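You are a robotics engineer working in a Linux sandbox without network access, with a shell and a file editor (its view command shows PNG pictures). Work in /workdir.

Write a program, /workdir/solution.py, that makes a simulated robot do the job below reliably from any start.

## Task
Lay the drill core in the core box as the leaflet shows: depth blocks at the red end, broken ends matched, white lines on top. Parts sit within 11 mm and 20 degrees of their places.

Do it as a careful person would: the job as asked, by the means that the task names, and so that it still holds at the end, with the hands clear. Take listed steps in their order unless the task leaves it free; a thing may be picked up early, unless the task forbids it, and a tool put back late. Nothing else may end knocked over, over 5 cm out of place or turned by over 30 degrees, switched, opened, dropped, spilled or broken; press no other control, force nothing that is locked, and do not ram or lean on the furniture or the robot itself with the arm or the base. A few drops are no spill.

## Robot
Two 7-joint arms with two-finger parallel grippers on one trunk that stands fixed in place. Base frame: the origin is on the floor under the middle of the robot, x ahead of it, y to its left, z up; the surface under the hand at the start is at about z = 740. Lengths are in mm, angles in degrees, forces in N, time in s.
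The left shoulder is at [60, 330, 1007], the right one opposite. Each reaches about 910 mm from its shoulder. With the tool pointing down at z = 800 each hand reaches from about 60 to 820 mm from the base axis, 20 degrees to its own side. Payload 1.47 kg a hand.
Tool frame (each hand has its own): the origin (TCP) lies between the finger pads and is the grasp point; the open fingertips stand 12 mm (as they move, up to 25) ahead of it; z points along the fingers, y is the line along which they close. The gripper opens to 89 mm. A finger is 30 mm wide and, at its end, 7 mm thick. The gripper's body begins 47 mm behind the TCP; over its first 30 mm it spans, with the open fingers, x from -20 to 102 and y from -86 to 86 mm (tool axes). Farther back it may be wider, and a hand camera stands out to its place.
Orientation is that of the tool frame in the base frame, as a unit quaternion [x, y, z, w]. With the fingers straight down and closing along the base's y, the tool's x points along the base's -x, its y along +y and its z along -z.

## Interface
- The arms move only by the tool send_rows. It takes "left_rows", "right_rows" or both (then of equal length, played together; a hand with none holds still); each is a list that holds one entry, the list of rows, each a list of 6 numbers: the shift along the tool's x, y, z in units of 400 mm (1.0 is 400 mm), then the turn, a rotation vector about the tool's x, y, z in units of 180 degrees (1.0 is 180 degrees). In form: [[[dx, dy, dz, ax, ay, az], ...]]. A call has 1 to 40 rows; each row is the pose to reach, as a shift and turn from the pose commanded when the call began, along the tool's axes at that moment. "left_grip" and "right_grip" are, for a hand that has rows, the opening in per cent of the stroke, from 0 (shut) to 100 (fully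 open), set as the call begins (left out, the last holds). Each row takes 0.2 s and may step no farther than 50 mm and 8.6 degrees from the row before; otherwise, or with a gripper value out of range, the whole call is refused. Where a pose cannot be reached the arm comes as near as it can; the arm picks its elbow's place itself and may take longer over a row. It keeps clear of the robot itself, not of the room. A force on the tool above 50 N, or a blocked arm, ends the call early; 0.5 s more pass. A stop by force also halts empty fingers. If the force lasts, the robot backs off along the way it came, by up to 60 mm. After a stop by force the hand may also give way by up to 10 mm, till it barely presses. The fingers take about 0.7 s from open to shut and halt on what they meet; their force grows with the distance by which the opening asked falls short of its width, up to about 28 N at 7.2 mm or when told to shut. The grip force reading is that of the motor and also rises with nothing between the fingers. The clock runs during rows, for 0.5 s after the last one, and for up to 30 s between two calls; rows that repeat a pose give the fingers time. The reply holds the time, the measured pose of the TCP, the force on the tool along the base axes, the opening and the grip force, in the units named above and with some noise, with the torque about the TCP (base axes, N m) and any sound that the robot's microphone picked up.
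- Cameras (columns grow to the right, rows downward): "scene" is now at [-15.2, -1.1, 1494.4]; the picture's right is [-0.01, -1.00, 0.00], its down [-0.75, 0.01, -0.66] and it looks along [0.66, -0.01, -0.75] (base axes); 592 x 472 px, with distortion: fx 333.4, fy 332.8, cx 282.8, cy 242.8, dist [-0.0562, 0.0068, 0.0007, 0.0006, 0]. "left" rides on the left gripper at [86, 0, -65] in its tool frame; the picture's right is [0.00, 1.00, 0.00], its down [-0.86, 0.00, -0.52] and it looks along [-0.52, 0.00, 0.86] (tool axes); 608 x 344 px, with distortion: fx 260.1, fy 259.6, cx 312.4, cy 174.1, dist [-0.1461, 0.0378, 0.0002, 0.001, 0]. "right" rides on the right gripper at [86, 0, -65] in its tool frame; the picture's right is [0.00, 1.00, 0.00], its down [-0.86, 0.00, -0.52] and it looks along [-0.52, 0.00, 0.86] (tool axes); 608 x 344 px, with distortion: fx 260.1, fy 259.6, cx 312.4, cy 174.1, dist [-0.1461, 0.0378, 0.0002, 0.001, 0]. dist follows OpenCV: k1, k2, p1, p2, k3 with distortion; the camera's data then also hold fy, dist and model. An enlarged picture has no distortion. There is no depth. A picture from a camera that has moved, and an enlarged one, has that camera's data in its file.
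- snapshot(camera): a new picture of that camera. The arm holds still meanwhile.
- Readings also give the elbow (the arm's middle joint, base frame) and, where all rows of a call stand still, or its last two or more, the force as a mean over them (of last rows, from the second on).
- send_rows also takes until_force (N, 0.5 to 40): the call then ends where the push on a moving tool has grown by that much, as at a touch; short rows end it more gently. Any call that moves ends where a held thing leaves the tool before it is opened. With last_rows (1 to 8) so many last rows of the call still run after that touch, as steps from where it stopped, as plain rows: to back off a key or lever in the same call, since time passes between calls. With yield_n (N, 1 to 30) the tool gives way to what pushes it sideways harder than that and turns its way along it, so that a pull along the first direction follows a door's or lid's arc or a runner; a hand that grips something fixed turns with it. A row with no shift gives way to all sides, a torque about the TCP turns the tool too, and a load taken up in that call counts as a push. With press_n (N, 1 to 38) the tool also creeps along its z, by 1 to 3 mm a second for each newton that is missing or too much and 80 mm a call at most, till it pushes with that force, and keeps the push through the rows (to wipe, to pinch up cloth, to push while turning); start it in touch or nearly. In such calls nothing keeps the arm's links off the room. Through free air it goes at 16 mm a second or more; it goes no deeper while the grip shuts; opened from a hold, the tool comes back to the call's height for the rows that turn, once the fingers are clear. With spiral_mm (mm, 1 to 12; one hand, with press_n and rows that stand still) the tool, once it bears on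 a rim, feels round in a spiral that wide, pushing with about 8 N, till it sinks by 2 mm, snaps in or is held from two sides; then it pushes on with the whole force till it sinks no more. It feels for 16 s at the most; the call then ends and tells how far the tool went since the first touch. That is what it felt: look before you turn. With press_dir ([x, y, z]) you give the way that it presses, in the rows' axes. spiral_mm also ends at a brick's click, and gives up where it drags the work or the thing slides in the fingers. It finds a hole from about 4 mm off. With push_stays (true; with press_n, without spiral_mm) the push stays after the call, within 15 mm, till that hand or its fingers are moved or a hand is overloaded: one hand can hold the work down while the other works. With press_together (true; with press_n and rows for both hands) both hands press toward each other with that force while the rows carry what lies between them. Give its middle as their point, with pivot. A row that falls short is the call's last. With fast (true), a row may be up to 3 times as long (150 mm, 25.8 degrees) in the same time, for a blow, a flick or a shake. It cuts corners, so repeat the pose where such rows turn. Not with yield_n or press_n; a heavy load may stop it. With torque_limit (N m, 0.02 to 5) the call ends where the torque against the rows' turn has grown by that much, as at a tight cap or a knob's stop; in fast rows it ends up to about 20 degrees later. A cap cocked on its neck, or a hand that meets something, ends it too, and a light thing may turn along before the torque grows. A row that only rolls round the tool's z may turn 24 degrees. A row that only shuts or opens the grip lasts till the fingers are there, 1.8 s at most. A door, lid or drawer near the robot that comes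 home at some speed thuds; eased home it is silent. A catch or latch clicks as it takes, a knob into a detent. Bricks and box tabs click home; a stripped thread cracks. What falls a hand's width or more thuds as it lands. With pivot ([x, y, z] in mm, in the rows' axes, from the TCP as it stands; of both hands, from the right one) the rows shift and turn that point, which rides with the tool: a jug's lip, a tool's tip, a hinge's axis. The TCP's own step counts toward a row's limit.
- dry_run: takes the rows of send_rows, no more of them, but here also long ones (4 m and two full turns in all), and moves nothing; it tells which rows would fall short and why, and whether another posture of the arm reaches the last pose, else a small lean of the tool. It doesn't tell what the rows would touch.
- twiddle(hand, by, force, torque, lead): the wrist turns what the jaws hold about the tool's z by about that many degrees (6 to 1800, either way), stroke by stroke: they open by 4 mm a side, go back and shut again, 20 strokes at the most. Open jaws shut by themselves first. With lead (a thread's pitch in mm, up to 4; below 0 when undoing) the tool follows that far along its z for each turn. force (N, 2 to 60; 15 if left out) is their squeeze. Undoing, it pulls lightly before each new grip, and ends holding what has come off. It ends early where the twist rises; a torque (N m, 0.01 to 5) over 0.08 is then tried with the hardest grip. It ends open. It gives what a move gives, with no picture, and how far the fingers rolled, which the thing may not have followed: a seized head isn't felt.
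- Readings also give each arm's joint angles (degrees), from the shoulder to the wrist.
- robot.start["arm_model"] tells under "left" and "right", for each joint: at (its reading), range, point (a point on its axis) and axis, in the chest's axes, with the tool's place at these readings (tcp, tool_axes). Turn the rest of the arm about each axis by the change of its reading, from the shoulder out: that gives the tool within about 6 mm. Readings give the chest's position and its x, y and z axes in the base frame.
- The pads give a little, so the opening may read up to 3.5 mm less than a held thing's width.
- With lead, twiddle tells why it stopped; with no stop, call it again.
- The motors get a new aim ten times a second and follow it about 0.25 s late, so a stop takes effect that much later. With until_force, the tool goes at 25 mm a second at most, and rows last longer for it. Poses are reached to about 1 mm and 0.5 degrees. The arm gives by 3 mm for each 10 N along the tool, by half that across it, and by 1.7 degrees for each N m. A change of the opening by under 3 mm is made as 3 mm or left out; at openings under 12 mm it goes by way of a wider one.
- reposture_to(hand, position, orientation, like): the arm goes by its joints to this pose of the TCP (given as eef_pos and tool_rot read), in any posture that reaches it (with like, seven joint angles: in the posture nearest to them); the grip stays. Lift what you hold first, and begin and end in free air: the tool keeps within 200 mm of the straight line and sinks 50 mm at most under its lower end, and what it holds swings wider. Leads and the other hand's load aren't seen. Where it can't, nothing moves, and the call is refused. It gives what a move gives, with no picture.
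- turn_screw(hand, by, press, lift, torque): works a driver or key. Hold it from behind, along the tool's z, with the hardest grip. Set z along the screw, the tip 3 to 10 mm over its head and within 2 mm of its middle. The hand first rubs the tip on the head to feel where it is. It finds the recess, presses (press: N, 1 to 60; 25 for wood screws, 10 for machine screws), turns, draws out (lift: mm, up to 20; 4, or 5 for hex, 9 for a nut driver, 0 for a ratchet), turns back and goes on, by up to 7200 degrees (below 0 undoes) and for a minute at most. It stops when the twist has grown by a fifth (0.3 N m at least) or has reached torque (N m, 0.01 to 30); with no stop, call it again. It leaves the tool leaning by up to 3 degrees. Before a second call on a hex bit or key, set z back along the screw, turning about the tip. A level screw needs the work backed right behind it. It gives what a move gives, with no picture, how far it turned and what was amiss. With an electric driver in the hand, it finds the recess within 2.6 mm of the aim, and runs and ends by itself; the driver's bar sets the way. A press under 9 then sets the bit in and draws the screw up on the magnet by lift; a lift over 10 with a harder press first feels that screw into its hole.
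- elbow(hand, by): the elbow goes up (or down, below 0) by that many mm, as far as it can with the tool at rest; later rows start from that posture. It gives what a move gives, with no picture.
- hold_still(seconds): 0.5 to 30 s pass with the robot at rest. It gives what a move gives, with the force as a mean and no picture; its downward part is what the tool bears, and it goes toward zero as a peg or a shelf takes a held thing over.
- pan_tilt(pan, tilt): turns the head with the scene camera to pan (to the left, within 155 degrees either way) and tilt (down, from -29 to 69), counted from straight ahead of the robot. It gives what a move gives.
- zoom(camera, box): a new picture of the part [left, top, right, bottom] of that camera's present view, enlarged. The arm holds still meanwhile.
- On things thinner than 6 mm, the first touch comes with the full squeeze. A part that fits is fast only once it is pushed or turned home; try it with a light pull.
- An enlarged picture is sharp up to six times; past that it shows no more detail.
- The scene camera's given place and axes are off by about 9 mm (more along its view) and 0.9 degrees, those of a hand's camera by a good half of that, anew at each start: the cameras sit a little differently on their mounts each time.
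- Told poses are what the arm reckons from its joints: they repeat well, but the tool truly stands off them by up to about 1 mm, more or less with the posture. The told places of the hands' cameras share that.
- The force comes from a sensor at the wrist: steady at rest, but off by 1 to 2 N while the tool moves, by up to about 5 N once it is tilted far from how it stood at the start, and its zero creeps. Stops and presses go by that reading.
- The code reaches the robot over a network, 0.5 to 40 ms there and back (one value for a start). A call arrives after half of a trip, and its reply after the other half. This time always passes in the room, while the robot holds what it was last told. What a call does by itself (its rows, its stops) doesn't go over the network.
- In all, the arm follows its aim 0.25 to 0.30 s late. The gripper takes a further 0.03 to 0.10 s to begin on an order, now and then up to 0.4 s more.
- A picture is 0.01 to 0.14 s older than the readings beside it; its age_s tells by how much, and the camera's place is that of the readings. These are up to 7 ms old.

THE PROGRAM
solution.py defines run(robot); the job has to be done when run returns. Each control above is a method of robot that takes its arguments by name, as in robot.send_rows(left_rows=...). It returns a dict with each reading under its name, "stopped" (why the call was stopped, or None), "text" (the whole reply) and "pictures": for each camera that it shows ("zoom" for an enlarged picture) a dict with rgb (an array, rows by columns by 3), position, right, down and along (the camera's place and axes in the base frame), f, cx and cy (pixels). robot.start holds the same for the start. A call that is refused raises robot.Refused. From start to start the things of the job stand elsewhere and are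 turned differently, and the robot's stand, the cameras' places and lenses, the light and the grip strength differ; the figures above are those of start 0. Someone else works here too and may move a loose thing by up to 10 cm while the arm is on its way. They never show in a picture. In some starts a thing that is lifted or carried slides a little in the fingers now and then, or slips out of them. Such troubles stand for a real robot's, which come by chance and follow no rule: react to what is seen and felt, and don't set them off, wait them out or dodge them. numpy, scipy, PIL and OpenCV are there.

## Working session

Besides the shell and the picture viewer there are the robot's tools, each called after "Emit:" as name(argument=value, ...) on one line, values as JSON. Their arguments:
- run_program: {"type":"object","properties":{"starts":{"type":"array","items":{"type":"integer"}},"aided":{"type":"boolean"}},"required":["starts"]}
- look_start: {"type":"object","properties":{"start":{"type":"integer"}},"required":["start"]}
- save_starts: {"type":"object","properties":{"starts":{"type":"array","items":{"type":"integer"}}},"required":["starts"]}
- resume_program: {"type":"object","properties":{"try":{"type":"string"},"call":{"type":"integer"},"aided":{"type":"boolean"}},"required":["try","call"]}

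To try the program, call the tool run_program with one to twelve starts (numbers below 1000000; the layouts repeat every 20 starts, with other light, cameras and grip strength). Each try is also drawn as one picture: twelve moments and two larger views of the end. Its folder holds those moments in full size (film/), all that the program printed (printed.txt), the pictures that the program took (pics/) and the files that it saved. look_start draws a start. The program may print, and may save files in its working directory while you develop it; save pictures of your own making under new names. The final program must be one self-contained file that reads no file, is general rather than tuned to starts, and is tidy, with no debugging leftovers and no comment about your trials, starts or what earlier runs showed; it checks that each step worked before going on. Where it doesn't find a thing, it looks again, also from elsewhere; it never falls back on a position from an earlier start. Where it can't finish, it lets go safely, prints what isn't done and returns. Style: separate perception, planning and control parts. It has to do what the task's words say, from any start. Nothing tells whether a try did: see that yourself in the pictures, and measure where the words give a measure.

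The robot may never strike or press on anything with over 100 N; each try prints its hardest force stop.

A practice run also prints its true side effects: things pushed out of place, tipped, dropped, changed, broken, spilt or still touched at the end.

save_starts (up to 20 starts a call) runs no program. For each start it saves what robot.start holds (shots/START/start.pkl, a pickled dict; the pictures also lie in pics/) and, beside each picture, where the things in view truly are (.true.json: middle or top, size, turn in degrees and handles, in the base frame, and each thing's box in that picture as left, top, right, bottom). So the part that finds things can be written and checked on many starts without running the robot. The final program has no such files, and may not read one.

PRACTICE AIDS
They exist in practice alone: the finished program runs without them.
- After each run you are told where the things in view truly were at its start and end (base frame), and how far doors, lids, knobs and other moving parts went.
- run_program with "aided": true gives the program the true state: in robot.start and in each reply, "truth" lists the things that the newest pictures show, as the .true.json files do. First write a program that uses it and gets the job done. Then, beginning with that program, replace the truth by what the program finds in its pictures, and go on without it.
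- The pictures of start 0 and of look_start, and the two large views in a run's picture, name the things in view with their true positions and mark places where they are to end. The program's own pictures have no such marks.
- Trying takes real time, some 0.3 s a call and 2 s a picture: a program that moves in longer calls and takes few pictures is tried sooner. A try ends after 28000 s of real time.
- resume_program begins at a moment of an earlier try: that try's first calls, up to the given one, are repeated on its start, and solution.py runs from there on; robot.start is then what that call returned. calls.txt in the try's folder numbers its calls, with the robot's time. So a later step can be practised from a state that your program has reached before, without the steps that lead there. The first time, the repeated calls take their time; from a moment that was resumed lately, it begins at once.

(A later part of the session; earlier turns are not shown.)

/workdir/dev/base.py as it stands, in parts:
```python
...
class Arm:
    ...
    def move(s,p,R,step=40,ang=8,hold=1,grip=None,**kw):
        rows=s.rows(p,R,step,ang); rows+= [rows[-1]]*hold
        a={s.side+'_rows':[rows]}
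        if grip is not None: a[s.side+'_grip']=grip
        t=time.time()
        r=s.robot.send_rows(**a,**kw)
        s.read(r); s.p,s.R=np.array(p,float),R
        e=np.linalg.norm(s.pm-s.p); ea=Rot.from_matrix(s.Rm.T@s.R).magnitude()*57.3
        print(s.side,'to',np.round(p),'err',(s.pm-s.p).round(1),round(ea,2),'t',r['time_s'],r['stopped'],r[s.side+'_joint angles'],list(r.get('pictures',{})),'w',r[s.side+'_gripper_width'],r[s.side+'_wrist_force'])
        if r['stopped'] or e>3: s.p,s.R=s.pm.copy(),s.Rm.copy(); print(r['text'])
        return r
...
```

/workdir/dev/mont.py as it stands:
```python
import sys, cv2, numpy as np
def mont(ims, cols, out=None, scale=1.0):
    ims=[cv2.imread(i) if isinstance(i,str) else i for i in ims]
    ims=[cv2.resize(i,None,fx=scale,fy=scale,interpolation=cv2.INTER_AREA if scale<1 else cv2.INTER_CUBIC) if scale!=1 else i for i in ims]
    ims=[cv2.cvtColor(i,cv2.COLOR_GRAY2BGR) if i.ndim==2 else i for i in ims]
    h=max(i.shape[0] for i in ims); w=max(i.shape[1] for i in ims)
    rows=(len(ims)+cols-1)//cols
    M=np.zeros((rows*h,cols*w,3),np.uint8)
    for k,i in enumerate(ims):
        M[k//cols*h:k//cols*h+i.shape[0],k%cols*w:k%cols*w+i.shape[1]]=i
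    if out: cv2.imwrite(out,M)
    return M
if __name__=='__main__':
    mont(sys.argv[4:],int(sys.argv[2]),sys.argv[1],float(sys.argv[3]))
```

View /workdir/v/a.png

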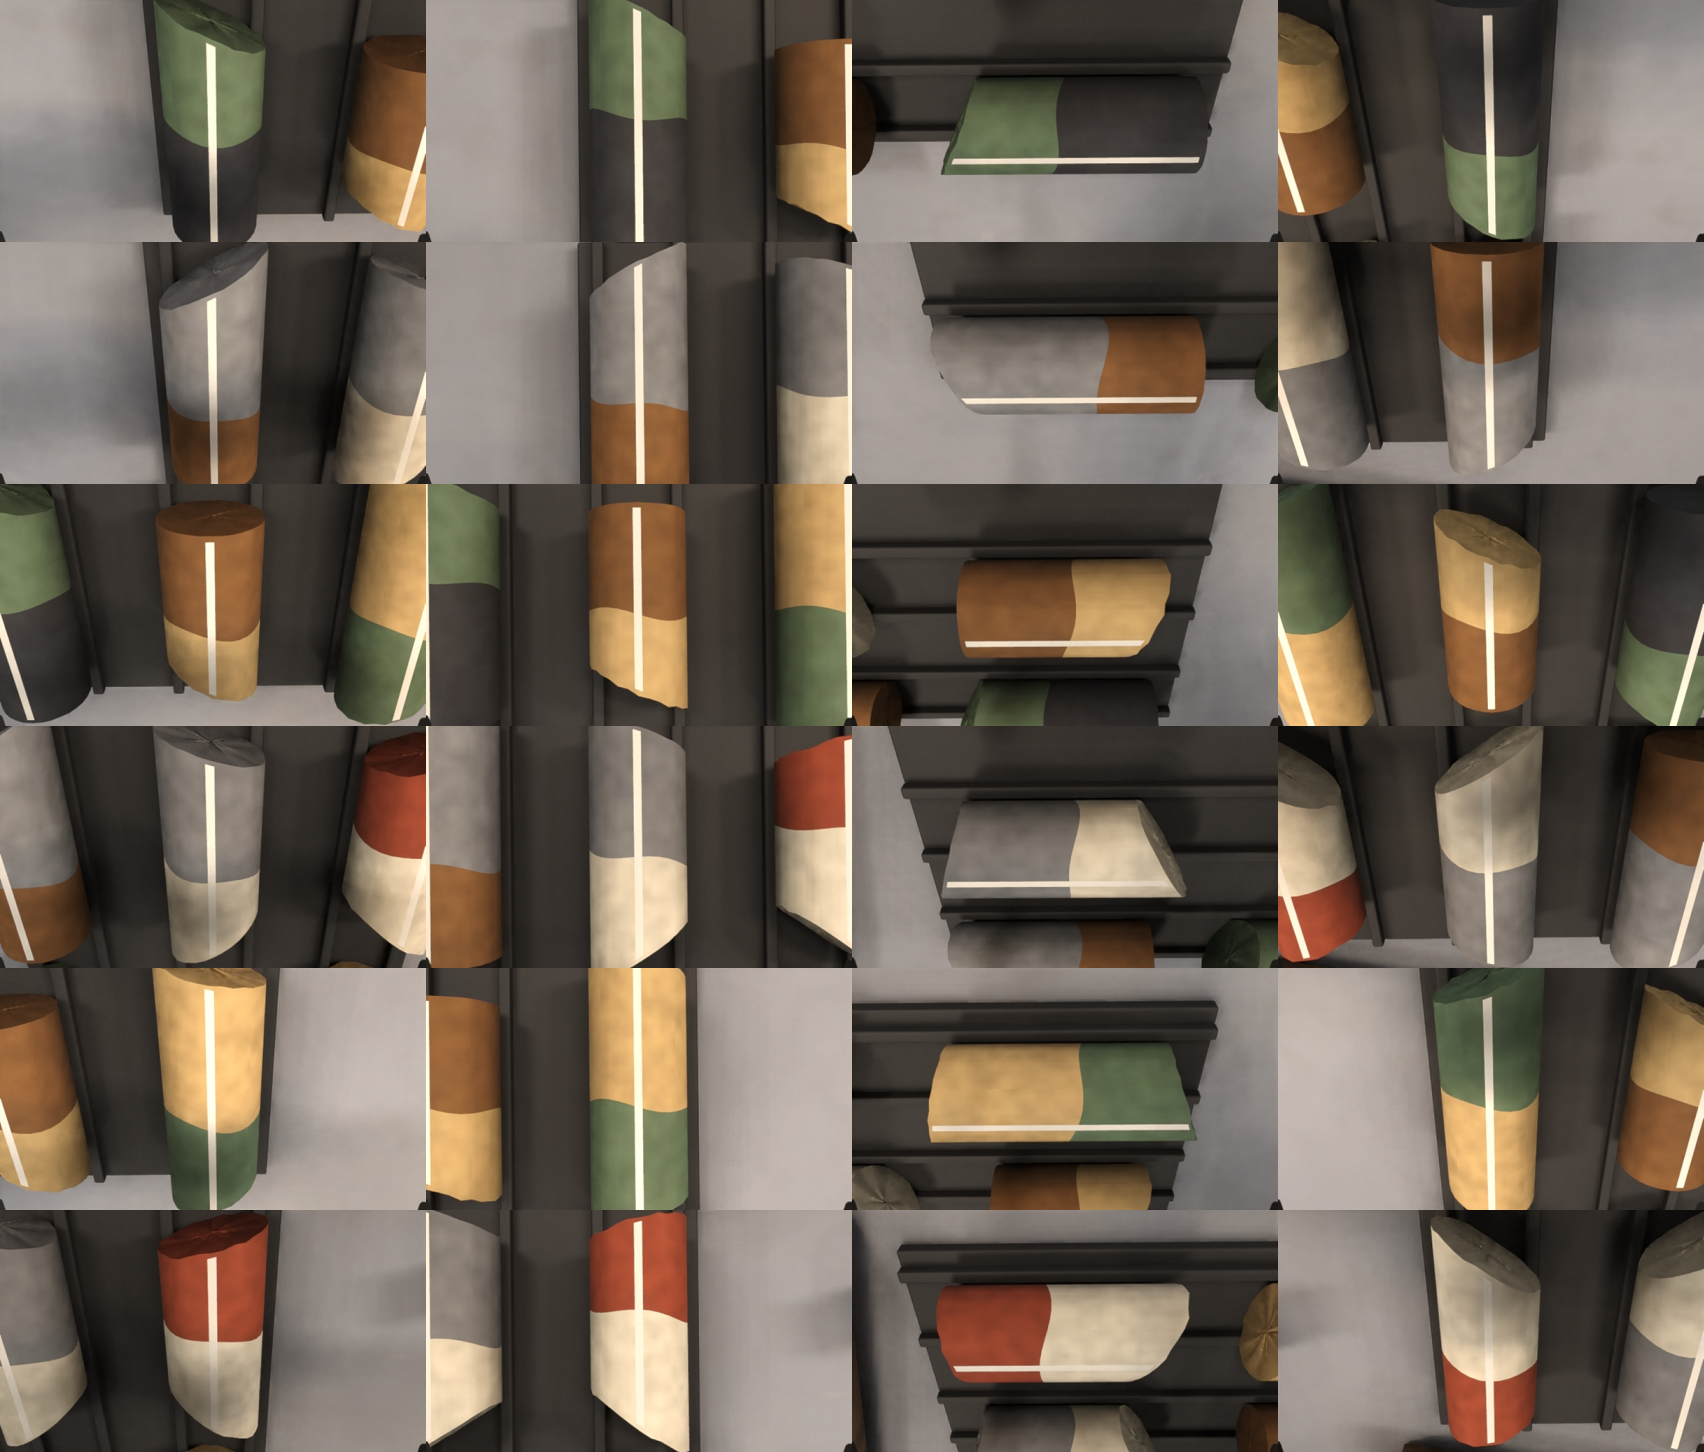

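```bash
cd /workdir; cat > dev/core.py <<'EOF'
import numpy as np, cv2, pickle
from scipy.spatial.transform import Rotation as Rot
from scipy.optimize import least_squares
from scipy.ndimage import map_coordinates, gaussian_filter1d
np.set_printoptions(precision=2,suppress=True,linewidth=170)
def Rz(a):
    a=np.radians(a); c,s=np.cos(a),np.sin(a)
    return np.array([[c,-s,0],[s,c,0],[0,0,1.]])
def unit(v): return v/np.maximum(np.linalg.norm(v,axis=-1,keepdims=True),1e-9)
class View:
    def __init__(s,pic,mount=np.zeros(6)):
        s.rgb=pic['rgb'].astype(np.float32); s.h,s.w=s.rgb.shape[:2]
        s.c0=np.array(pic['position'],float); s.R0=Rot.from_matrix(np.array([pic['right'],pic['down'],pic['along']],float).T).as_matrix()
        s.f=np.array([pic['f'],pic.get('fy',pic['f'])]); s.pp=np.array([pic['cx'],pic['cy']]); s.dist=np.array(pic.get('dist',np.zeros(5)),float)
        s.set_mount(mount)
    def set_mount(s,m):
        s.c=s.c0+s.R0@m[:3]; s.R=s.R0@Rot.from_rotvec(m[3:],degrees=True).as_matrix()
    def project(s,P):
        q=(P-s.c)@s.R; z=np.maximum(q[...,2],1e-3); x=q[...,0]/z; y=q[...,1]/z
        k1,k2,p1,p2,k3=s.dist; r2=np.minimum(x*x+y*y,9); k=1+r2*(k1+r2*(k2+r2*k3))
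        return np.stack([x*k+2*p1*x*y+p2*(r2+2*x*x),y*k+p1*(r2+2*y*y)+2*p2*x*y],-1)*s.f+s.pp
    def rays(s,uv):
        K=np.array([[s.f[0],0,s.pp[0]],[0,s.f[1],s.pp[1]],[0,0,1]])
        n=cv2.undistortPointsIter(np.asarray(uv,float).reshape(-1,1,2),K,s.dist,None,None,(1,20,0))[:,0]
        return unit(np.c_[n,np.ones(len(n))]@s.R.T)
    def inside(s,uv,m=2):
        return (uv[...,0]>m)&(uv[...,0]<s.w-1-m)&(uv[...,1]>m)&(uv[...,1]<s.h-1-m)
    def sample(s,uv):
        sh=uv.shape[:-1]; uv=uv.reshape(-1,2)
        return np.stack([map_coordinates(s.rgb[:,:,k],[uv[:,1],uv[:,0]],order=1,mode='nearest') for k in range(3)],-1).reshape(*sh,3)
def hits_box(c,P,lo,hi):
    d=P-c; d=np.where(abs(d)<1e-9,1e-9,d); a=(np.array(lo)-c)/d; b=(np.array(hi)-c)/d
    t0=np.minimum(a,b).max(-1); t1=np.maximum(a,b).min(-1)
    return (t0<t1)&(t1>0)&(t0<1-1.5/np.linalg.norm(d,axis=-1))
def find_edges(v,P,T,N,W,reach):
    uv=v.project(P); t=unit(v.project(P+T*.5)-uv); n=np.c_[-t[:,1],t[:,0]]
    n*=np.sign(np.sum((v.project(P+N*.5)-uv)*n,1))[:,None]
    s=np.arange(-reach-2,reach+2.01,.5)
    G=uv[:,None,None]+s[None,:,None,None]*n[:,None,None]+np.array([-2,0,2.])[None,None,:,None]*t[:,None,None]
    prof=np.einsum('nsc,nc->ns',v.sample(G).mean(2),W)
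    g=gaussian_filter1d(prof,1.6,axis=1,order=1,mode='nearest')*2
    sc=(g*np.exp(-.5*(s/reach)**2))[:,4:-4]; k=sc.argmax(1)+4; i=np.arange(len(k))
    a,b,c=g[i,k-1],g[i,k],g[i,k+1]
    ok=(b>=a)&(b>=c)&(b>1.5)&v.inside(uv,reach*.5+3)
    off=s[k]+.25*(a-c)/np.minimum(a-2*b+c,-1e-6)
    return uv+off[:,None]*n,n,b,ok
EOF
cat > dev/boxgeo.py <<'EOF'
import sys; sys.path.insert(0,'dev')
from core import *
from mont import mont
log=pickle.load(open('runs/004_start0/log.pkl','rb'))
V=[]
for t,r in log:
    if t=='box':
        v=View(list(r['pictures'].values())[0]); v.side=r['side']; v.tcp=r['tcp']; v.Rt=r['R']; V.append(v)
names=['Lo','Li','H','hd','y1','y2','y3','y4','Ww','z0']
g0=np.array([183,165,50,26,19,43,81,105,105,740.])
WOOD=np.array([1,0.3,-.9]); RED=np.array([1,-1.,0]); BR=np.array([.6,.4,0])
def edges(g):
    Lo,Li,H,hd,y1,y2,y3,y4,Ww,z0=g; E=[]
    def add(a,b,n,w,k): 
        a,b=np.array(a,float),np.array(b,float)
        for f in np.linspace(0,1,k): E.append((a+(b-a)*f,unit(b-a),n,w))
    for sg in(1,-1):
        for y,n in((y1,1),(y2,-1),(y3,1),(y4,-1)): add([-155,sg*y,hd],[155,sg*y,hd],[0,sg*n,0],WOOD,25)
        w=RED if sg<0 else WOOD
        add([sg*Lo,-98,H],[sg*Lo,98,H],[-sg,0,0],w,25); add([sg*Li,-98,H],[sg*Li,98,H],[sg,0,0],w,25)
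        for s2 in(1,-1): add([sg*170,s2*Ww,H],[sg*178,s2*Ww,H],[0,-s2,0],w,3)
    return [np.array(x,float) for x in zip(*E)]
def fingers(v,P,w=88.8):
    c=(v.c-v.tcp)@v.Rt; Q=(P-v.tcp)@v.Rt
    return hits_box(c,Q,[-20,w/2-4,-60],[20,w/2+22,18])|hits_box(c,Q,[-20,-w/2-22,-60],[20,-w/2+4,18])
x=np.r_[618,-37,-103,np.zeros(12),g0]
def setup(x):
    for v in V: v.set_mount(x[3:9] if v.side=='left' else x[9:15])
    P,T,N,W=edges(x[15:]); R=Rz(x[2]); o=np.array([x[0],x[1],x[-1]])
    return P,P@R.T+o,T@R.T,N@R.T,W,R,o
for reach in (12,8,5,3,2):
    Pl,P,T,N,W,R,o=setup(x); M=[]
    for v in V:
        q,n,b,ok=find_edges(v,P,T,N,W,reach)
        c=(v.c-o)@R
        ok&=~fingers(v,P)&~hits_box(c,Pl,[166,-107,0],[185,107,49])&~hits_box(c,Pl,[-185,-107,0],[-166,107,49])
        M.append((q,n,ok))
    def res(y):
        P=setup(y)[1]
        r=[np.sum((v.project(P)-q)*n,1)[ok] for v,(q,n,ok) in zip(V,M)]
        return np.concatenate(r+[(y[15:]-g0)*(1 if reach>6 else 0.02)])
    x=least_squares(res,x,loss='cauchy',f_scale=reach/4).x
    r=res(x); print(reach,len(r),np.median(abs(r)),x[:15],dict(zip(names,x[15:].round(2).tolist())))
ims=[]
Pl,P,T,N,W,R,o=setup(x)
for v,(q,n,ok) in zip(V,M):
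    im=cv2.resize(v.rgb[:,:,::-1].astype(np.uint8),None,fx=2,fy=2,interpolation=cv2.INTER_CUBIC)
    uv=v.project(P); e=np.sum((uv-q)*n,1)
    print(v.side,ok.sum(),np.median(abs(e[ok])).round(2))
    for p,k,ee in zip(uv,ok,e):
        if v.inside(p): cv2.circle(im,tuple(int(round(a)) for a in p*2+.5),1,(0,255,0) if k and abs(ee)<.7 else (255,0,0) if k else (0,0,0),-1)
    ims.append(im)
mont([ims[3],ims[9]],1,'v/a.png')
np.save('dev/mount0.npy',x[3:15])
EOF
time python3 dev/boxgeo.py
```

```text
12 2856 0.35450260074134793 [ 618.17  -36.17 -102.38   -2.1    -2.19   -0.09   -0.43    0.     -0.55    2.12    1.08   11.49    0.37    0.     -1.11] {'Lo': 183.21, 'Li': 165.59, 'H': 49.69, 'hd': 26.17, 'y1': 20.5, 'y2': 41.92, 'y3': 82.97, 'y4': 104.56, 'Ww': 104.68, 'z0': 739.86}
8 3054 0.34496464045042186 [ 618.19  -36.17 -102.39   -2.02   -2.18   -0.24   -0.43   -0.01   -0.53    2.16    1.11   11.4     0.37   -0.01   -1.12] {'Lo': 183.24, 'Li': 165.62, 'H': 49.69, 'hd': 26.2, 'y1': 20.51, 'y2': 41.93, 'y3': 83.0, 'y4': 104.59, 'Ww': 104.92, 'z0': 739.89}
5 2953 0.33671841479860354 [ 618.19  -36.17 -102.39   -2.03   -2.05   -0.31   -0.41   -0.01   -0.52    2.13    1.21   11.32    0.38   -0.     -1.11] {'Lo': 183.29, 'Li': 165.67, 'H': 49.67, 'hd': 26.22, 'y1': 20.54, 'y2': 41.95, 'y3': 83.02, 'y4': 104.62, 'Ww': 105.03, 'z0': 739.9}
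3 2662 0.30425145670346143 [ 618.17  -36.19 -102.41   -2.15   -2.03   -0.37   -0.41    0.02   -0.5     2.11    1.42   11.23    0.41   -0.     -1.12] {'Lo': 183.3, 'Li': 165.68, 'H': 49.72, 'hd': 26.19, 'y1': 20.58, 'y2': 41.96, 'y3': 83.06, 'y4': 104.67, 'Ww': 104.95, 'z0': 739.91}
2 2196 0.20035161809922142 [ 618.14  -36.21 -102.43   -2.35   -2.16   -0.33   -0.45    0.08   -0.47    2.06    1.62   11.24    0.44    0.     -1.12] {'Lo': 183.24, 'Li': 165.65, 'H': 49.75, 'hd': 26.19, 'y1': 20.62, 'y2': 41.98, 'y3': 83.04, 'y4': 104.65, 'Ww': 104.83, 'z0': 739.94}
right 127 0.38
right 101 0.22
right 177 0.19
right 216 0.15
right 189 0.13
right 115 0.39
right 148 0.56
left 86 0.71
left 119 0.11
left 167 0.44
left 197 0.14
left 200 0.3
left 170 0.11
left 174 0.28
real	0m3.759s
user	0m5.831s
sys	0m0.235s
```

View /workdir/v/a.png

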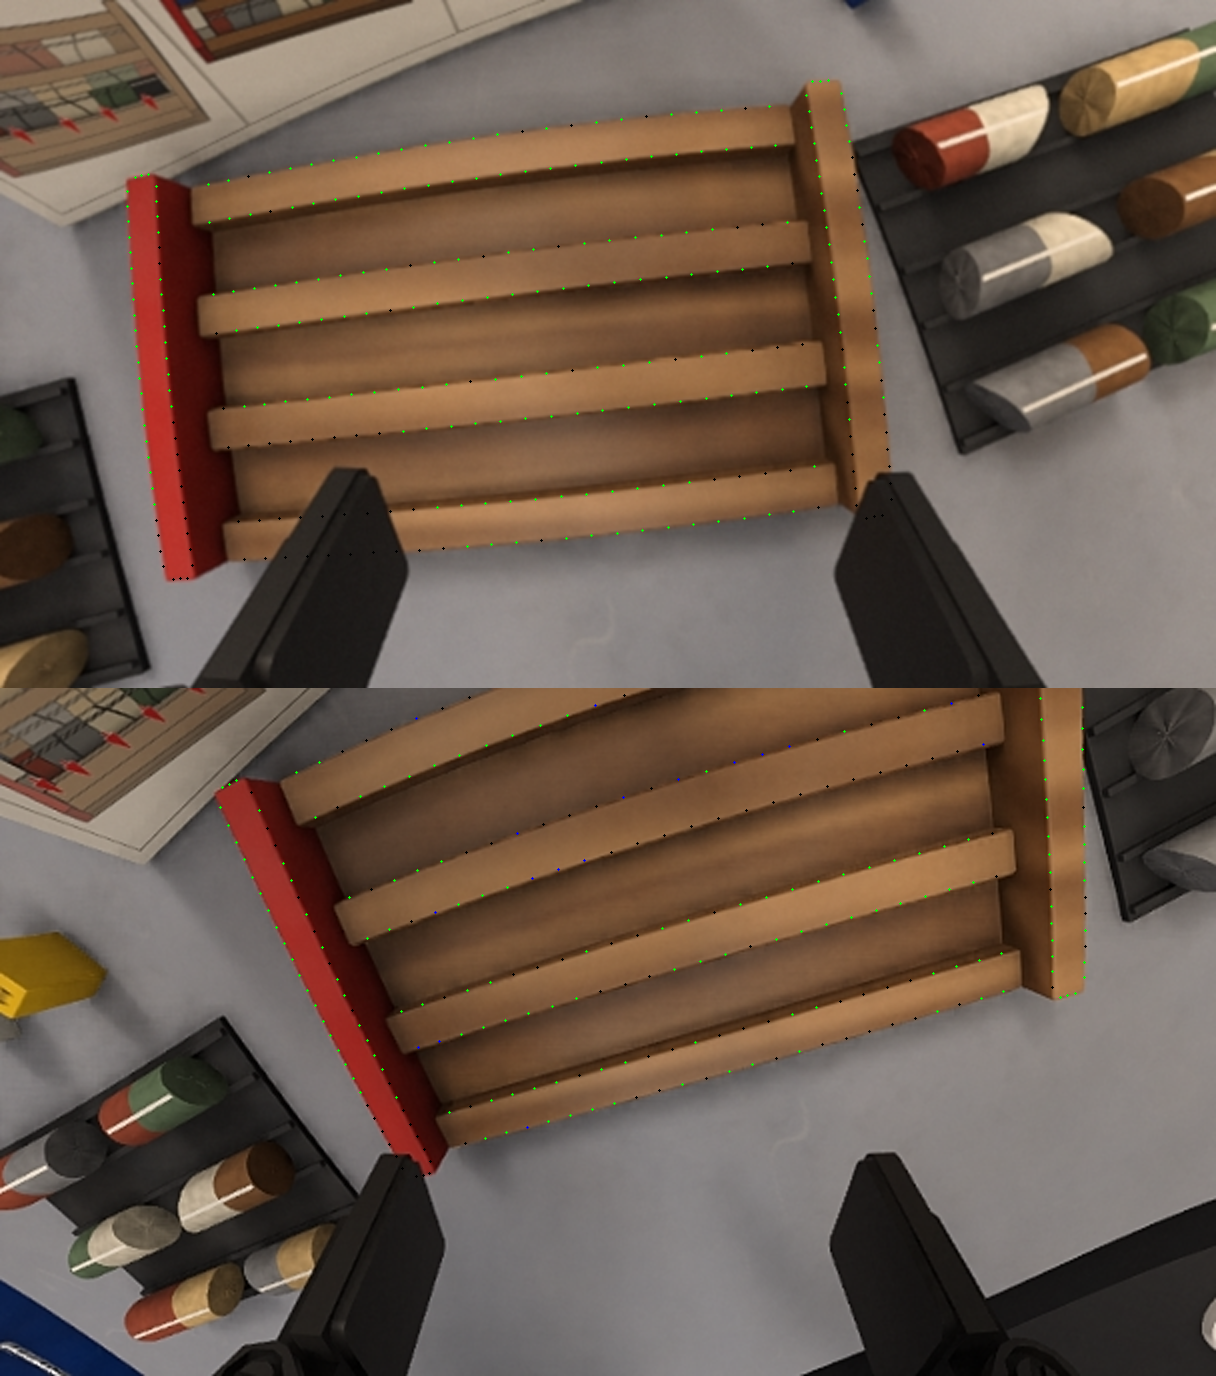

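```bash
cd /workdir; cat > dev/piecegeo.py <<'EOF'
import sys; sys.path.insert(0,'dev')
from core import *
from mont import mont
log=pickle.load(open('runs/005_start0/log.pkl','rb')); m=np.load('dev/mount0.npy')
by={}
for t,r in log[2:]:
    v=View(list(r['pictures'].values())[0],m[:6] if r['side']=='left' else m[6:]); v.tag=t[2:]
    by.setdefault(tuple(t[1]['centre']),[t[1],[]])[1].append(v)
order=[(569,-442),(539,428),(636,-317),(600,306),(496,-311),(530,308),(639,-438),(669,292),(679,416),(566,-317),(609,423),(499,-436)]
if __name__=='__main__':
  ims=[]
  for o in order:
    t,V=by[(o[0],o[1],764.0)]
    X,Y=np.meshgrid(np.arange(-60,60,.25),np.arange(20,-20,-.25))
    P=np.stack([X,Y,np.sqrt(np.maximum(17.5**2-Y*Y,0))],-1)@Rz(t['yaw']).T+np.array([o[0],o[1],763.5])
    row=[]
    for v in (V[1],V[0],V[3]):
        im=v.sample(v.project(P))[:,:,::-1].astype(np.uint8).copy()
        for x in range(-50,51,10): cv2.line(im,(int((x+60)*4),0),(int((x+60)*4),8 if x else 16),(0,255,255),1)
        cv2.putText(im,str(t['size'][0]),(2,150),0,.5,(0,255,255))
        row.append(im)
    ims+=row
  mont(ims,3,'v/a.png',0.9)
EOF
python3 dev/piecegeo.py
```

```text
(no output)
```

View /workdir/v/a.png

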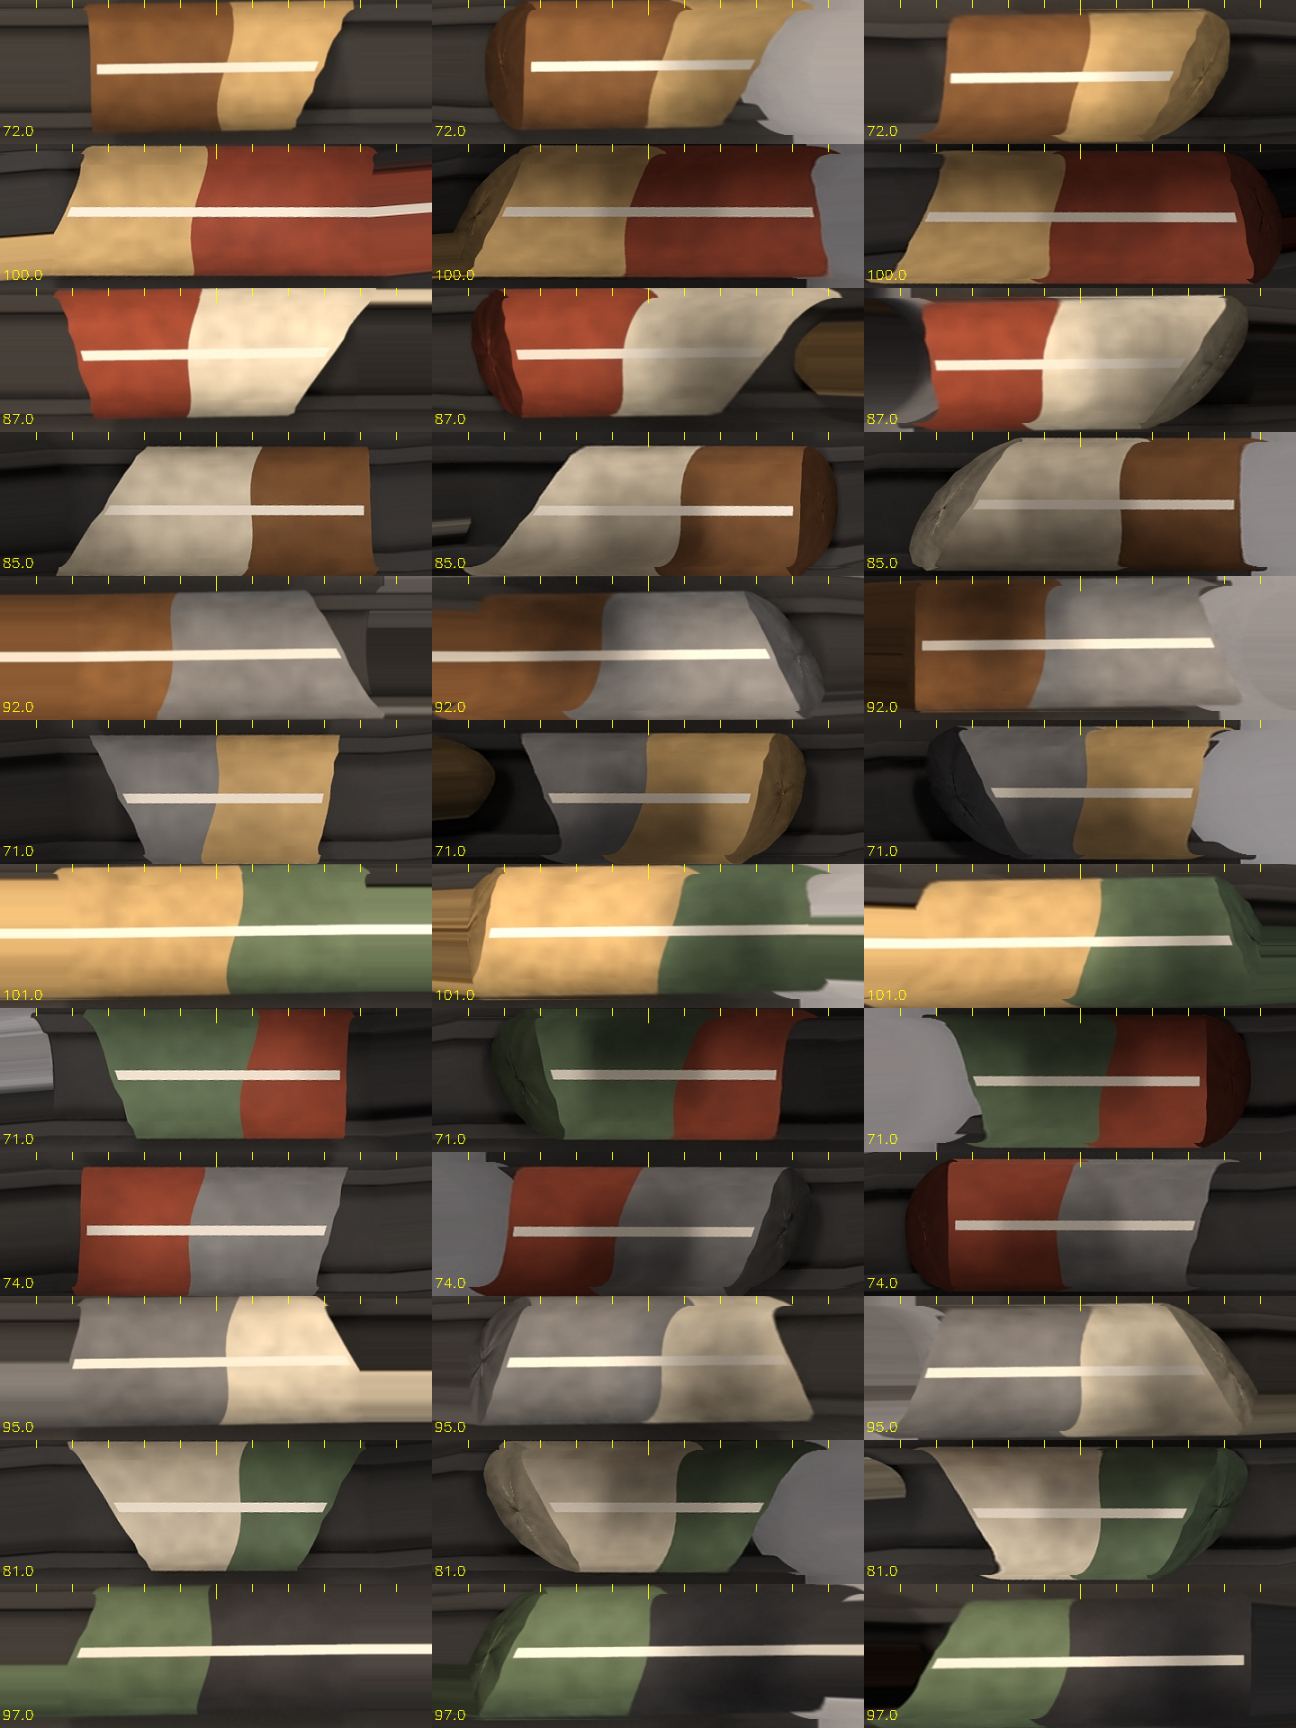

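```bash
cd /workdir; cat >> dev/core.py <<'EOF'
def find_edges2(v,P,T,N,W,reach):
    uv=v.project(P); t=unit(v.project(P+T*.5)-uv); n=np.c_[-t[:,1],t[:,0]]
    n*=np.where(np.sum((v.project(P+N*.5)-uv)*n,1)<0,-1,1)[:,None]
    s=np.arange(-reach-2,reach+2.01,.5)
    G=uv[:,None,None]+s[None,:,None,None]*n[:,None,None]+np.array([-2,0,2.])[None,None,:,None]*t[:,None,None]
    g=gaussian_filter1d(v.sample(G).mean(2),1.6,axis=1,order=1,mode='nearest')*2
    g=np.where(W.any(1)[:,None],np.einsum('nsc,nc->ns',g,W),np.linalg.norm(g,axis=2))
    sc=(g*np.exp(-.5*(s/reach)**2))[:,4:-4]; k=sc.argmax(1)+4; i=np.arange(len(k))
    a,b,c=g[i,k-1],g[i,k],g[i,k+1]
    ok=(b>=a)&(b>=c)&(b>3)&v.inside(uv,reach*.5+3)
    off=s[k]+.25*(a-c)/np.minimum(a-2*b+c,-1e-6)
    return uv+off[:,None]*n,n,b,ok
EOF
cat > dev/piecefit.py <<'EOF'
import sys; sys.path.insert(0,'dev')
from piecegeo import *
G0=[(-35.5,0,1,29.5,.42),(-41.5,.42,-5.5,46,-.2),(-39,-.2,-7.5,32,.65),(-31,.65,9.5,42.5,0),(-46,0,-11,36.5,-.5),(-26.5,-.5,0,31.5,.2),(-46,.2,6,44,-.35),(-29,-.35,7,35.5,0),(-37,0,-7,32,.25),(-42,.25,3,36,-.62),(-29.5,-.62,6.5,31.5,.5),(-39.5,.5,-2,48.5,0)]
PH=np.radians(np.arange(-120,121,8.))
def surf(x,ph,r): return np.stack([x,r*np.sin(ph),r*np.cos(ph)],-1)
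def model(g,cam):
    xa,sa,xc,xb,sb,za,zb,w1,w2,w3,w4,r,lw,roll=g
    out=[]
    def ring(fx,kind):
        P=surf(fx(PH),PH,r); T=unit(surf(fx(PH+.01),PH+.01,r)-P); n=surf(0*PH,PH,1)
        vis=np.sum(unit(cam-P)*n,1)>.25
        if kind=='b': vis&=abs(PH)>.2
        out.append((P,T,np.tile([1.,0,0],(len(P),1)),np.zeros((len(P),3)),vis))
    ring(lambda p:xa+sa*r*np.sin(p)+za*r*np.cos(p),'a'); ring(lambda p:xb+sb*r*np.sin(p)+zb*r*np.cos(p),'a')
    ring(lambda p:xc+w1*np.sin(p)+w2*np.sin(2*p)+w3*(np.cos(p)-1)+w4*(np.cos(2*p)-1),'b')
    X=np.linspace(xa+13,xb-13,15); one=np.ones(15); ex=np.tile([1.,0,0],(15,1))
    pc=np.arctan2(cam[1],cam[2]); h=np.arccos(r/np.hypot(cam[1],cam[2]))
    for sg in(1,-1):
        P=surf(X,one*(pc+sg*h),r); out.append((P,ex,-surf(0*X,one*(pc+sg*h),1),np.zeros((15,3)),one>0))
        P=surf(X,one*(sg*lw/2/r+roll),r); out.append((P,ex,np.tile([0,-sg,0.],(15,1)),np.ones((15,3))*.58,one>0))
    return [np.concatenate(a) for a in zip(*out)]
for sidev,ids in (('right',[0,2,4,6,9,11]),('left',[1,3,5,7,8,10])):
    m0=m[:6] if sidev=='left' else m[6:]
    x=[m0,[17.5,2.6,763.5]]; items=[]
    for i in ids:
        t,V=by[(order[i][0],order[i][1],764.0)]; items.append((t,V))
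        x.append([order[i][0],order[i][1],t['yaw'],*G0[i],0,0,0,0,0,0,0])
    x=np.concatenate(x); x0=x.copy()
    def each(x):
        for k,(t,V) in enumerate(items):
            y=x[9+15*k:24+15*k]; R=Rz(y[2]); o=np.array([y[0],y[1],x[8]]); g=np.r_[y[3:14],x[6],x[7],y[14]]
            for v in V:
                v.set_mount(x[:6]); P,T,N,W,vis=model(g,(v.c-o)@R)
                yield v,P@R.T+o,T@R.T,N@R.T,W,vis
    for reach in (10,6,4):
        M=[]
        for v,P,T,N,W,vis in each(x):
            q,n,b,ok=find_edges2(v,P,T,N,W,reach); M.append((q,n,ok&vis))
        def res(y,cat=True):
            r=[np.sum((v.project(P)-q)*n,1)[ok] for (v,P,*_),(q,n,ok) in zip(each(y),M)]
            Y=y[9:].reshape(-1,15)
            cen=(Y[:,3]-abs(Y[:,4])*17.5+Y[:,6]+abs(Y[:,7])*17.5)
            return np.concatenate(r+[cen*3,(y-x0)*.02]) if cat else r
        x=least_squares(res,x,loss='soft_l1',f_scale=1,max_nfev=12,x_scale='jac').x
        print(reach,np.median(abs(res(x))),x[:9],m0)
    print(np.array([np.median(abs(r)) for r in res(x,False)]).reshape(6,-1))
    for i,y,(t,V) in zip(ids,x[9:].reshape(-1,15),items): print(i,y,t['centre'],t['yaw'],t['size'][0],round(y[6]+abs(y[7])*17.5-y[3]+abs(y[4])*17.5,1))
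EOF
time python3 dev/piecefit.py
```

```text
10 0.49754276217137067 [  1.35   1.33  11.98   0.54  -0.25  -0.34  18.09   2.7  763.91] [ 2.06  1.62 11.24  0.44  0.   -1.12]
6 0.36473193534178183 [  0.56   0.69   4.2    0.38   0.08  -0.2   19.     2.84 763.63] [ 2.06  1.62 11.24  0.44  0.   -1.12]
4 0.341219839640802 [  0.53   0.59 -35.75   0.38   0.12  -0.22  23.55   3.53 763.59] [ 2.06  1.62 11.24  0.44  0.   -1.12]
[[0.63 0.73 0.19 0.24 0.21]
 [0.16 0.4  0.25 0.36 1.01]
 [0.19 0.4  0.42 0.39 0.28]
 [0.14 0.21 0.37 0.16 0.23]
 [0.31 0.71 0.8  0.34 0.28]
 [0.34 0.45 0.33 0.46 0.8 ]]
0 [ 569.19 -440.91  -89.18  -45.14    0.      3.15   37.45    0.44   -0.      0.01   -0.32    3.39   -2.39    0.84   -0.  ] [569.0, -442.0, 764.0] -89.0 72.0 90.3
2 [ 636.63 -315.39  -89.15  -49.17   -0.25   -9.28   41.99    0.65   -0.      0.02    3.7    -1.15    7.22   -4.07   -0.  ] [636.0, -317.0, 764.0] -89.0 87.0 106.9
4 [ 496.45 -313.51   90.83  -58.5    -0.01  -12.26   49.35   -0.53   -0.     -0.01    6.08   -3.06   -1.8     2.25    0.  ] [496.0, -311.0, 764.0] 91.0 92.0 117.3
6 [ 639.01 -437.89  -89.11  -60.17    0.2     6.33   57.52   -0.36    0.      0.     -1.12    3.9    -8.81    3.5    -0.  ] [639.0, -438.0, 764.0] -89.0 101.0 127.5
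9 [ 566.67 -316.64  -89.13  -53.66    0.31    2.71   48.18   -0.62    0.     -0.      6.15   -3.52    8.59   -3.66   -0.  ] [566.0, -317.0, 764.0] -89.0 95.0 118.0
11 [ 499.11 -436.81  -89.11  -53.02    0.48   -3.48   61.32    0.01    0.03    0.03    2.98   -0.1    -7.48    4.38   -0.  ] [499.0, -436.0, 764.0] -89.0 97.0 123.0
10 0.6787444966005887 [ -2.68  -2.35   0.54  -0.38  -0.04  -0.41  17.91   2.62 763.98] [-2.35 -2.16 -0.33 -0.45  0.08 -0.47]
6 0.32485983889904413 [ -3.11  -2.17  -1.07  -0.42   0.11  -0.44  18.18   2.66 764.44] [-2.35 -2.16 -0.33 -0.45  0.08 -0.47]
4 0.31208502857734627 [ -3.58  -2.28  -3.68  -0.44   0.25  -0.56  18.46   2.7  764.42] [-2.35 -2.16 -0.33 -0.45  0.08 -0.47]
[[0.26 0.11 0.33 0.39 0.2 ]
 [0.41 0.26 0.3  0.16 0.67]
 [0.44 0.17 0.38 0.08 0.28]
 [0.31 0.25 0.29 0.38 0.25]
 [0.58 0.46 0.51 0.13 0.25]
 [0.21 0.32 0.61 0.19 1.94]]
1 [538.47 427.87  86.08 -43.06   0.44  -6.3   46.33  -0.26   0.02   0.01   0.74   1.49   5.2   -3.03  -0.  ] [539.0, 428.0, 764.0] 86.0 100.0 101.6
3 [599.13 305.65 -93.89 -31.81   0.63   9.58  42.9    0.    -0.05   0.     4.88  -2.8   -1.65   0.36  -0.  ] [600.0, 306.0, 764.0] -94.0 85.0 85.8
5 [529.12 308.91 -93.9  -26.41  -0.53   0.84  31.96   0.21   0.02   0.02   1.41   0.77  -6.18   3.45   0.  ] [530.0, 308.0, 764.0] -94.0 71.0 71.3
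7 [668.33 292.49  86.1  -29.88  -0.36   7.35  36.14  -0.    -0.    -0.01   0.45   2.     6.1   -3.18  -0.  ] [669.0, 292.0, 764.0] 86.0 71.0 72.3
8 [677.94 416.29 -93.9  -37.63  -0.    -7.04  32.23   0.31  -0.01   0.     2.46  -0.3    4.89  -3.08   0.  ] [679.0, 416.0, 764.0] -94.0 74.0 75.4
10 [608.37 422.85  86.15 -29.63  -0.62   7.02  32.01   0.49  -0.     0.01   4.73  -2.52  -7.55   3.39   0.  ] [609.0, 423.0, 764.0] 86.0 81.0 81.1
real	0m46.250s
user	0m51.189s
sys	0m0.316s
```

```bash
cd /workdir; cat > dev/zoomchk.py <<'EOF'
import sys; sys.path.insert(0,'dev')
from core import *
log=dict(pickle.load(open('runs/003_start0/log.pkl','rb')))
for a,b in (('right_rack','right_rackz'),('left_rack','left_rackz'),('scene','sheet')):
    pa=list(log[a]['pictures'].values())[0]; pb=log[b]['pictures']['zoom']
    print({k:v for k,v in pa.items() if k!='rgb'}); print({k:v for k,v in pb.items() if k!='rgb'}, log[b].get('taken'))
    A,B=View(pa),View(pb)
    uv=np.stack(np.meshgrid(np.arange(B.w),np.arange(B.h)),-1).reshape(-1,2)
    w=A.sample(A.project(B.c+1000*B.rays(uv))).reshape(B.h,B.w,3)
    H=np.eye(2,3,dtype=np.float32)
    cc,H=cv2.findTransformECC(cv2.GaussianBlur(B.rgb.mean(2),(0,0),2),w.mean(2).astype(np.float32),H,cv2.MOTION_AFFINE,(3,100,1e-6))
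    print(cc,H.round(4).tolist(),H@[B.w/2,B.h/2,1]-[B.w/2,B.h/2],B.f/A.f, B.rgb.mean((0,1)), w.mean((0,1)))
EOF
python3 dev/zoomchk.py
```

```text
{'position': array([ 547.6, -376.2, 1050.3]), 'right': array([ 0.,  1., -0.]), 'down': array([ 1.  , -0.  ,  0.01]), 'along': array([ 0.01, -0.  , -1.  ]), 'f': 260.1, 'cx': 312.4, 'cy': 174.1, 'fy': 259.6, 'dist': array([-0.15,  0.04,  0.  ,  0.  ,  0.  ]), 'model': 'radial', 'age_s': 0.081}
{'position': array([ 547.6, -376.2, 1050.4]), 'right': array([ 0.,  1., -0.]), 'down': array([ 1.  , -0.  ,  0.01]), 'along': array([ 0.01, -0.  , -1.  ]), 'f': 492.5, 'cx': 310.1, 'cy': 181.4, 'age_s': 0.091} None
0.995619482402286 [[1.0002000331878662, 0.0008999999845400453, -0.6410999894142151], [-0.0006000000284984708, 0.9987000226974487, -0.39489999413490295]] [-0.41 -0.81] [1.89 1.9 ] [110.09 100.41  90.82] [110.45 100.73  90.96]
{'position': array([ 575.1,  364.2, 1052.6]), 'right': array([-0.,  1.,  0.]), 'down': array([1.  , 0.  , 0.02]), 'along': array([ 0.02,  0.  , -1.  ]), 'f': 260.1, 'cx': 312.4, 'cy': 174.1, 'fy': 259.6, 'dist': array([-0.15,  0.04,  0.  ,  0.  ,  0.  ]), 'model': 'radial', 'age_s': 0.093}
{'position': array([ 575.1,  364.2, 1052.6]), 'right': array([-0.,  1.,  0.]), 'down': array([1.  , 0.  , 0.02]), 'along': array([ 0.02,  0.  , -1.  ]), 'f': 492.5, 'cx': 310.1, 'cy': 181.4, 'age_s': 0.103} None
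0.9953099469056076 [[0.9994999766349792, -0.0003000000142492354, -0.1949000060558319], [9.999999747378752e-05, 0.9976999759674072, -0.29510000348091125]] [-0.4  -0.68] [1.89 1.9 ] [90.45 83.27 79.11] [96.78 89.38 84.8 ]
{'position': array([ -15.2,   -1.1, 1494.4]), 'right': array([-0.01, -1.  ,  0.  ]), 'down': array([-0.75,  0.01, -0.66]), 'along': array([ 0.66, -0.01, -0.75]), 'f': 333.4, 'cx': 282.8, 'cy': 242.8, 'fy': 332.8, 'dist': array([-0.06,  0.01,  0.  ,  0.  ,  0.  ]), 'model': 'radial', 'age_s': 0.092}
{'position': array([ -15.3,   -1.1, 1494.4]), 'right': array([-0.01, -1.  ,  0.  ]), 'down': array([-0.75,  0.01, -0.66]), 'along': array([ 0.66, -0.01, -0.75]), 'f': 1216.7, 'cx': 306.7, 'cy': 544.4, 'age_s': 0.089} None
0.980003674000088 [[1.0002000331878662, 0.0003000000142492354, -1.2726000547409058], [-0.0003000000142492354, 1.0006999969482422, -1.2553000450134277]] [-1.16 -1.19] [3.65 3.66] [129.32 124.27 116.98] [131.67 126.5  118.98]
```

```bash
cd /workdir; sed -i "s/s.pp=np.array(\[pic\['cx'\],pic\['cy'\]\])/s.pp=np.array([pic['cx'],pic['cy']])-.5/" dev/core.py; cat >> dev/boxgeo.py <<'EOF'
for v in V:
    m0=x[3:9] if v.side=='left' else x[9:15]; m=m0.copy()
    for reach in (5,3):
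        v.set_mount(m)
        q,n,b,ok=find_edges(v,P,T,N,W,reach); c=(v.c-o)@R
        ok&=~fingers(v,P)&~hits_box(c,Pl,[166,-107,0],[185,107,49])&~hits_box(c,Pl,[-185,-107,0],[-166,107,49])
        def res(m):
            v.set_mount(m); return np.r_[np.sum((v.project(P)-q)*n,1)[ok],(m-m0)*[.1,.1,.1,1,1,1]]
        m=least_squares(res,m,loss='soft_l1',f_scale=.3).x
    print(v.side,v.R0@(m-m0)[:3],v.R0@(m-m0)[3:],np.median(abs(res(m))).round(2),ok.sum())
EOF
python3 dev/boxgeo.py | tail -30 | grep -v -E "^(left|right) [0-9]+ "; sed -i "s/return np.concatenate(r+\[cen\*3,(y-x0)\*.02\])/return np.concatenate(r+[cen*3,(y-x0)*.02,np.full(50,(y[6]-17.5)*30),Y[:,8]*100,Y[:,9]*100,Y[:,12]*.5,Y[:,13]*.5])/" dev/piecefit.py; python3 dev/piecefit.py
```

```text
3 2638 0.30437461945162725 [ 618.16  -36.17 -102.41   -2.32   -2.27   -0.25   -0.35   -0.04   -0.5     1.95    1.17   11.42    0.47   -0.07   -1.11] {'Lo': 183.2, 'Li': 165.62, 'H': 49.73, 'hd': 26.18, 'y1': 20.58, 'y2': 41.94, 'y3': 83.0, 'y4': 104.6, 'Ww': 104.88, 'z0': 739.91}
2 2189 0.20574952715211728 [ 618.14  -36.16 -102.42   -2.4    -2.33   -0.29   -0.37   -0.01   -0.49    1.9     1.42   11.41    0.5    -0.07   -1.11] {'Lo': 183.19, 'Li': 165.6, 'H': 49.74, 'hd': 26.23, 'y1': 20.58, 'y2': 41.95, 'y3': 82.99, 'y4': 104.55, 'Ww': 104.8, 'z0': 739.98}
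right [-1.69  0.61  0.51] [-0.03 -0.21 -0.11] 0.09 210
right [-2.19 -0.47 -0.12] [ 0.02 -0.54  0.11] 0.1 128
right [-0.99  1.98  0.28] [-0.33 -0.18 -0.02] 0.1 210
right [0.73 1.74 0.39] [-0.22  0.13 -0.1 ] 0.08 253
right [2.01 0.39 0.18] [-0.03  0.43  0.09] 0.08 225
right [ 1.23  0.44 -0.2 ] [0.14 0.35 0.12] 0.11 192
right [-0.17 -1.61 -0.04] [0.36 0.19 0.02] 0.11 247
left [0.46 0.31 0.06] [-0.08 -0.12  0.01] 0.08 205
left [ 0.89  0.52 -0.55] [0.04 0.2  0.06] 0.1 144
left [ 1.14  0.67 -0.16] [-0.13  0.13  0.06] 0.08 230
left [-0.35  0.6  -0.45] [ 0.02 -0.09  0.02] 0.07 238
left [-1.24 -0.09 -0.52] [-0.07 -0.3   0.1 ] 0.11 238
left [-1.04 -0.61 -0.89] [ 0.05 -0.34  0.08] 0.13 201
left [-0.86 -1.25 -0.35] [ 0.09 -0.22  0.06] 0.09 257
10 0.5368784261427628 [  1.28   1.21  15.58   0.55  -0.27  -0.16  17.54   2.64 764.07] [ 1.9   1.42 11.41  0.5  -0.07 -1.11]
6 0.34929092195171285 [  0.21   0.68  17.25   0.43   0.14  -0.35  17.5    2.62 763.61] [ 1.9   1.42 11.41  0.5  -0.07 -1.11]
4 0.3448659614591688 [  0.06   0.66  17.24   0.42   0.2   -0.4   17.5    2.63 763.63] [ 1.9   1.42 11.41  0.5  -0.07 -1.11]
[[1.13 0.76 0.18 0.24 0.43]
 [0.18 0.34 0.27 0.27 0.9 ]
 [0.24 0.44 0.34 0.33 0.37]
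 [0.15 0.2  0.32 0.23 0.23]
 [0.15 0.72 0.68 0.15 0.3 ]
 [0.72 0.46 0.34 0.43 1.04]]
0 [ 569.18 -442.2   -88.96  -34.48   -0.      1.43   26.84    0.44   -0.      0.01   -0.26    2.53   -3.58    1.27   -0.  ] [569.0, -442.0, 764.0] -89.0 72.0 69.0
2 [ 636.49 -316.67  -88.94  -37.43   -0.25   -7.78   30.38    0.65   -0.      0.01    2.53   -0.7     4.72   -2.78   -0.  ] [636.0, -317.0, 764.0] -89.0 87.0 83.5
4 [ 496.32 -311.65   91.03  -44.59   -0.01  -10.25   35.4    -0.53    0.     -0.      4.2    -2.1    -0.57    1.31    0.  ] [496.0, -311.0, 764.0] 91.0 92.0 89.4
6 [ 639.   -438.02  -88.89  -45.02    0.22    4.56   42.66   -0.36    0.01    0.     -0.34    2.57   -4.34    1.85   -0.  ] [639.0, -438.0, 764.0] -89.0 101.0 97.8
9 [ 566.62 -317.57  -88.94  -40.62    0.3     1.24   35.05   -0.62   -0.     -0.01    3.36   -1.8     3.33   -1.79   -0.  ] [566.0, -317.0, 764.0] -89.0 95.0 91.9
11 [ 499.08 -435.79  -88.9   -38.27    0.48   -1.71   46.63    0.      0.01    0.01    2.13   -0.02   -5.71    3.33   -0.  ] [499.0, -436.0, 764.0] -89.0 97.0 93.4
10 0.6618406421813513 [ -2.65  -2.35   2.69  -0.38  -0.1   -0.52  17.55   2.61 764.24] [-2.4  -2.33 -0.29 -0.37 -0.01 -0.49]
6 0.3194197569266797 [ -2.71  -2.19   5.27  -0.42  -0.04  -0.3   17.5    2.56 764.45] [-2.4  -2.33 -0.29 -0.37 -0.01 -0.49]
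4 0.30510726731392146 [ -3.53  -2.19   5.33  -0.42   0.25  -0.6   17.5    2.56 764.46] [-2.4  -2.33 -0.29 -0.37 -0.01 -0.49]
[[0.21 0.16 0.34 0.39 0.19]
 [0.47 0.25 0.35 0.16 0.62]
 [0.49 0.19 0.4  0.12 0.34]
 [0.25 0.24 0.29 0.39 0.19]
 [0.57 0.45 0.45 0.12 0.31]
 [0.17 0.34 0.75 0.15 2.44]]
1 [538.46 427.9   86.13 -40.71   0.44  -5.99  44.01  -0.26   0.02   0.     0.82   1.32   5.74  -3.14  -0.  ] [539.0, 428.0, 764.0] 86.0 100.0 97.0
3 [599.15 306.06 -93.85 -29.97   0.63   9.27  41.05   0.    -0.03   0.     4.66  -2.68   5.09  -1.92   0.  ] [600.0, 306.0, 764.0] -94.0 85.0 82.1
5 [529.13 309.   -93.87 -24.87  -0.53   0.88  30.46   0.21   0.02   0.02   1.4    0.66  -5.11   2.99   0.  ] [530.0, 308.0, 764.0] -94.0 71.0 68.3
7 [668.31 292.31  86.15 -28.15  -0.36   7.34  34.42  -0.    -0.    -0.01   0.13   2.07   1.66  -1.48  -0.  ] [669.0, 292.0, 764.0] 86.0 71.0 68.9
8 [677.93 416.16 -93.87 -35.86  -0.    -6.77  30.47   0.31  -0.01   0.     2.34  -0.3    4.47  -2.82   0.  ] [679.0, 416.0, 764.0] -94.0 74.0 71.8
10 [608.35 422.85  86.16 -28.04  -0.63   6.68  30.49   0.49  -0.     0.     3.5   -1.69  -4.17   2.25  -0.  ] [609.0, 423.0, 764.0] 86.0 81.0 78.0
```

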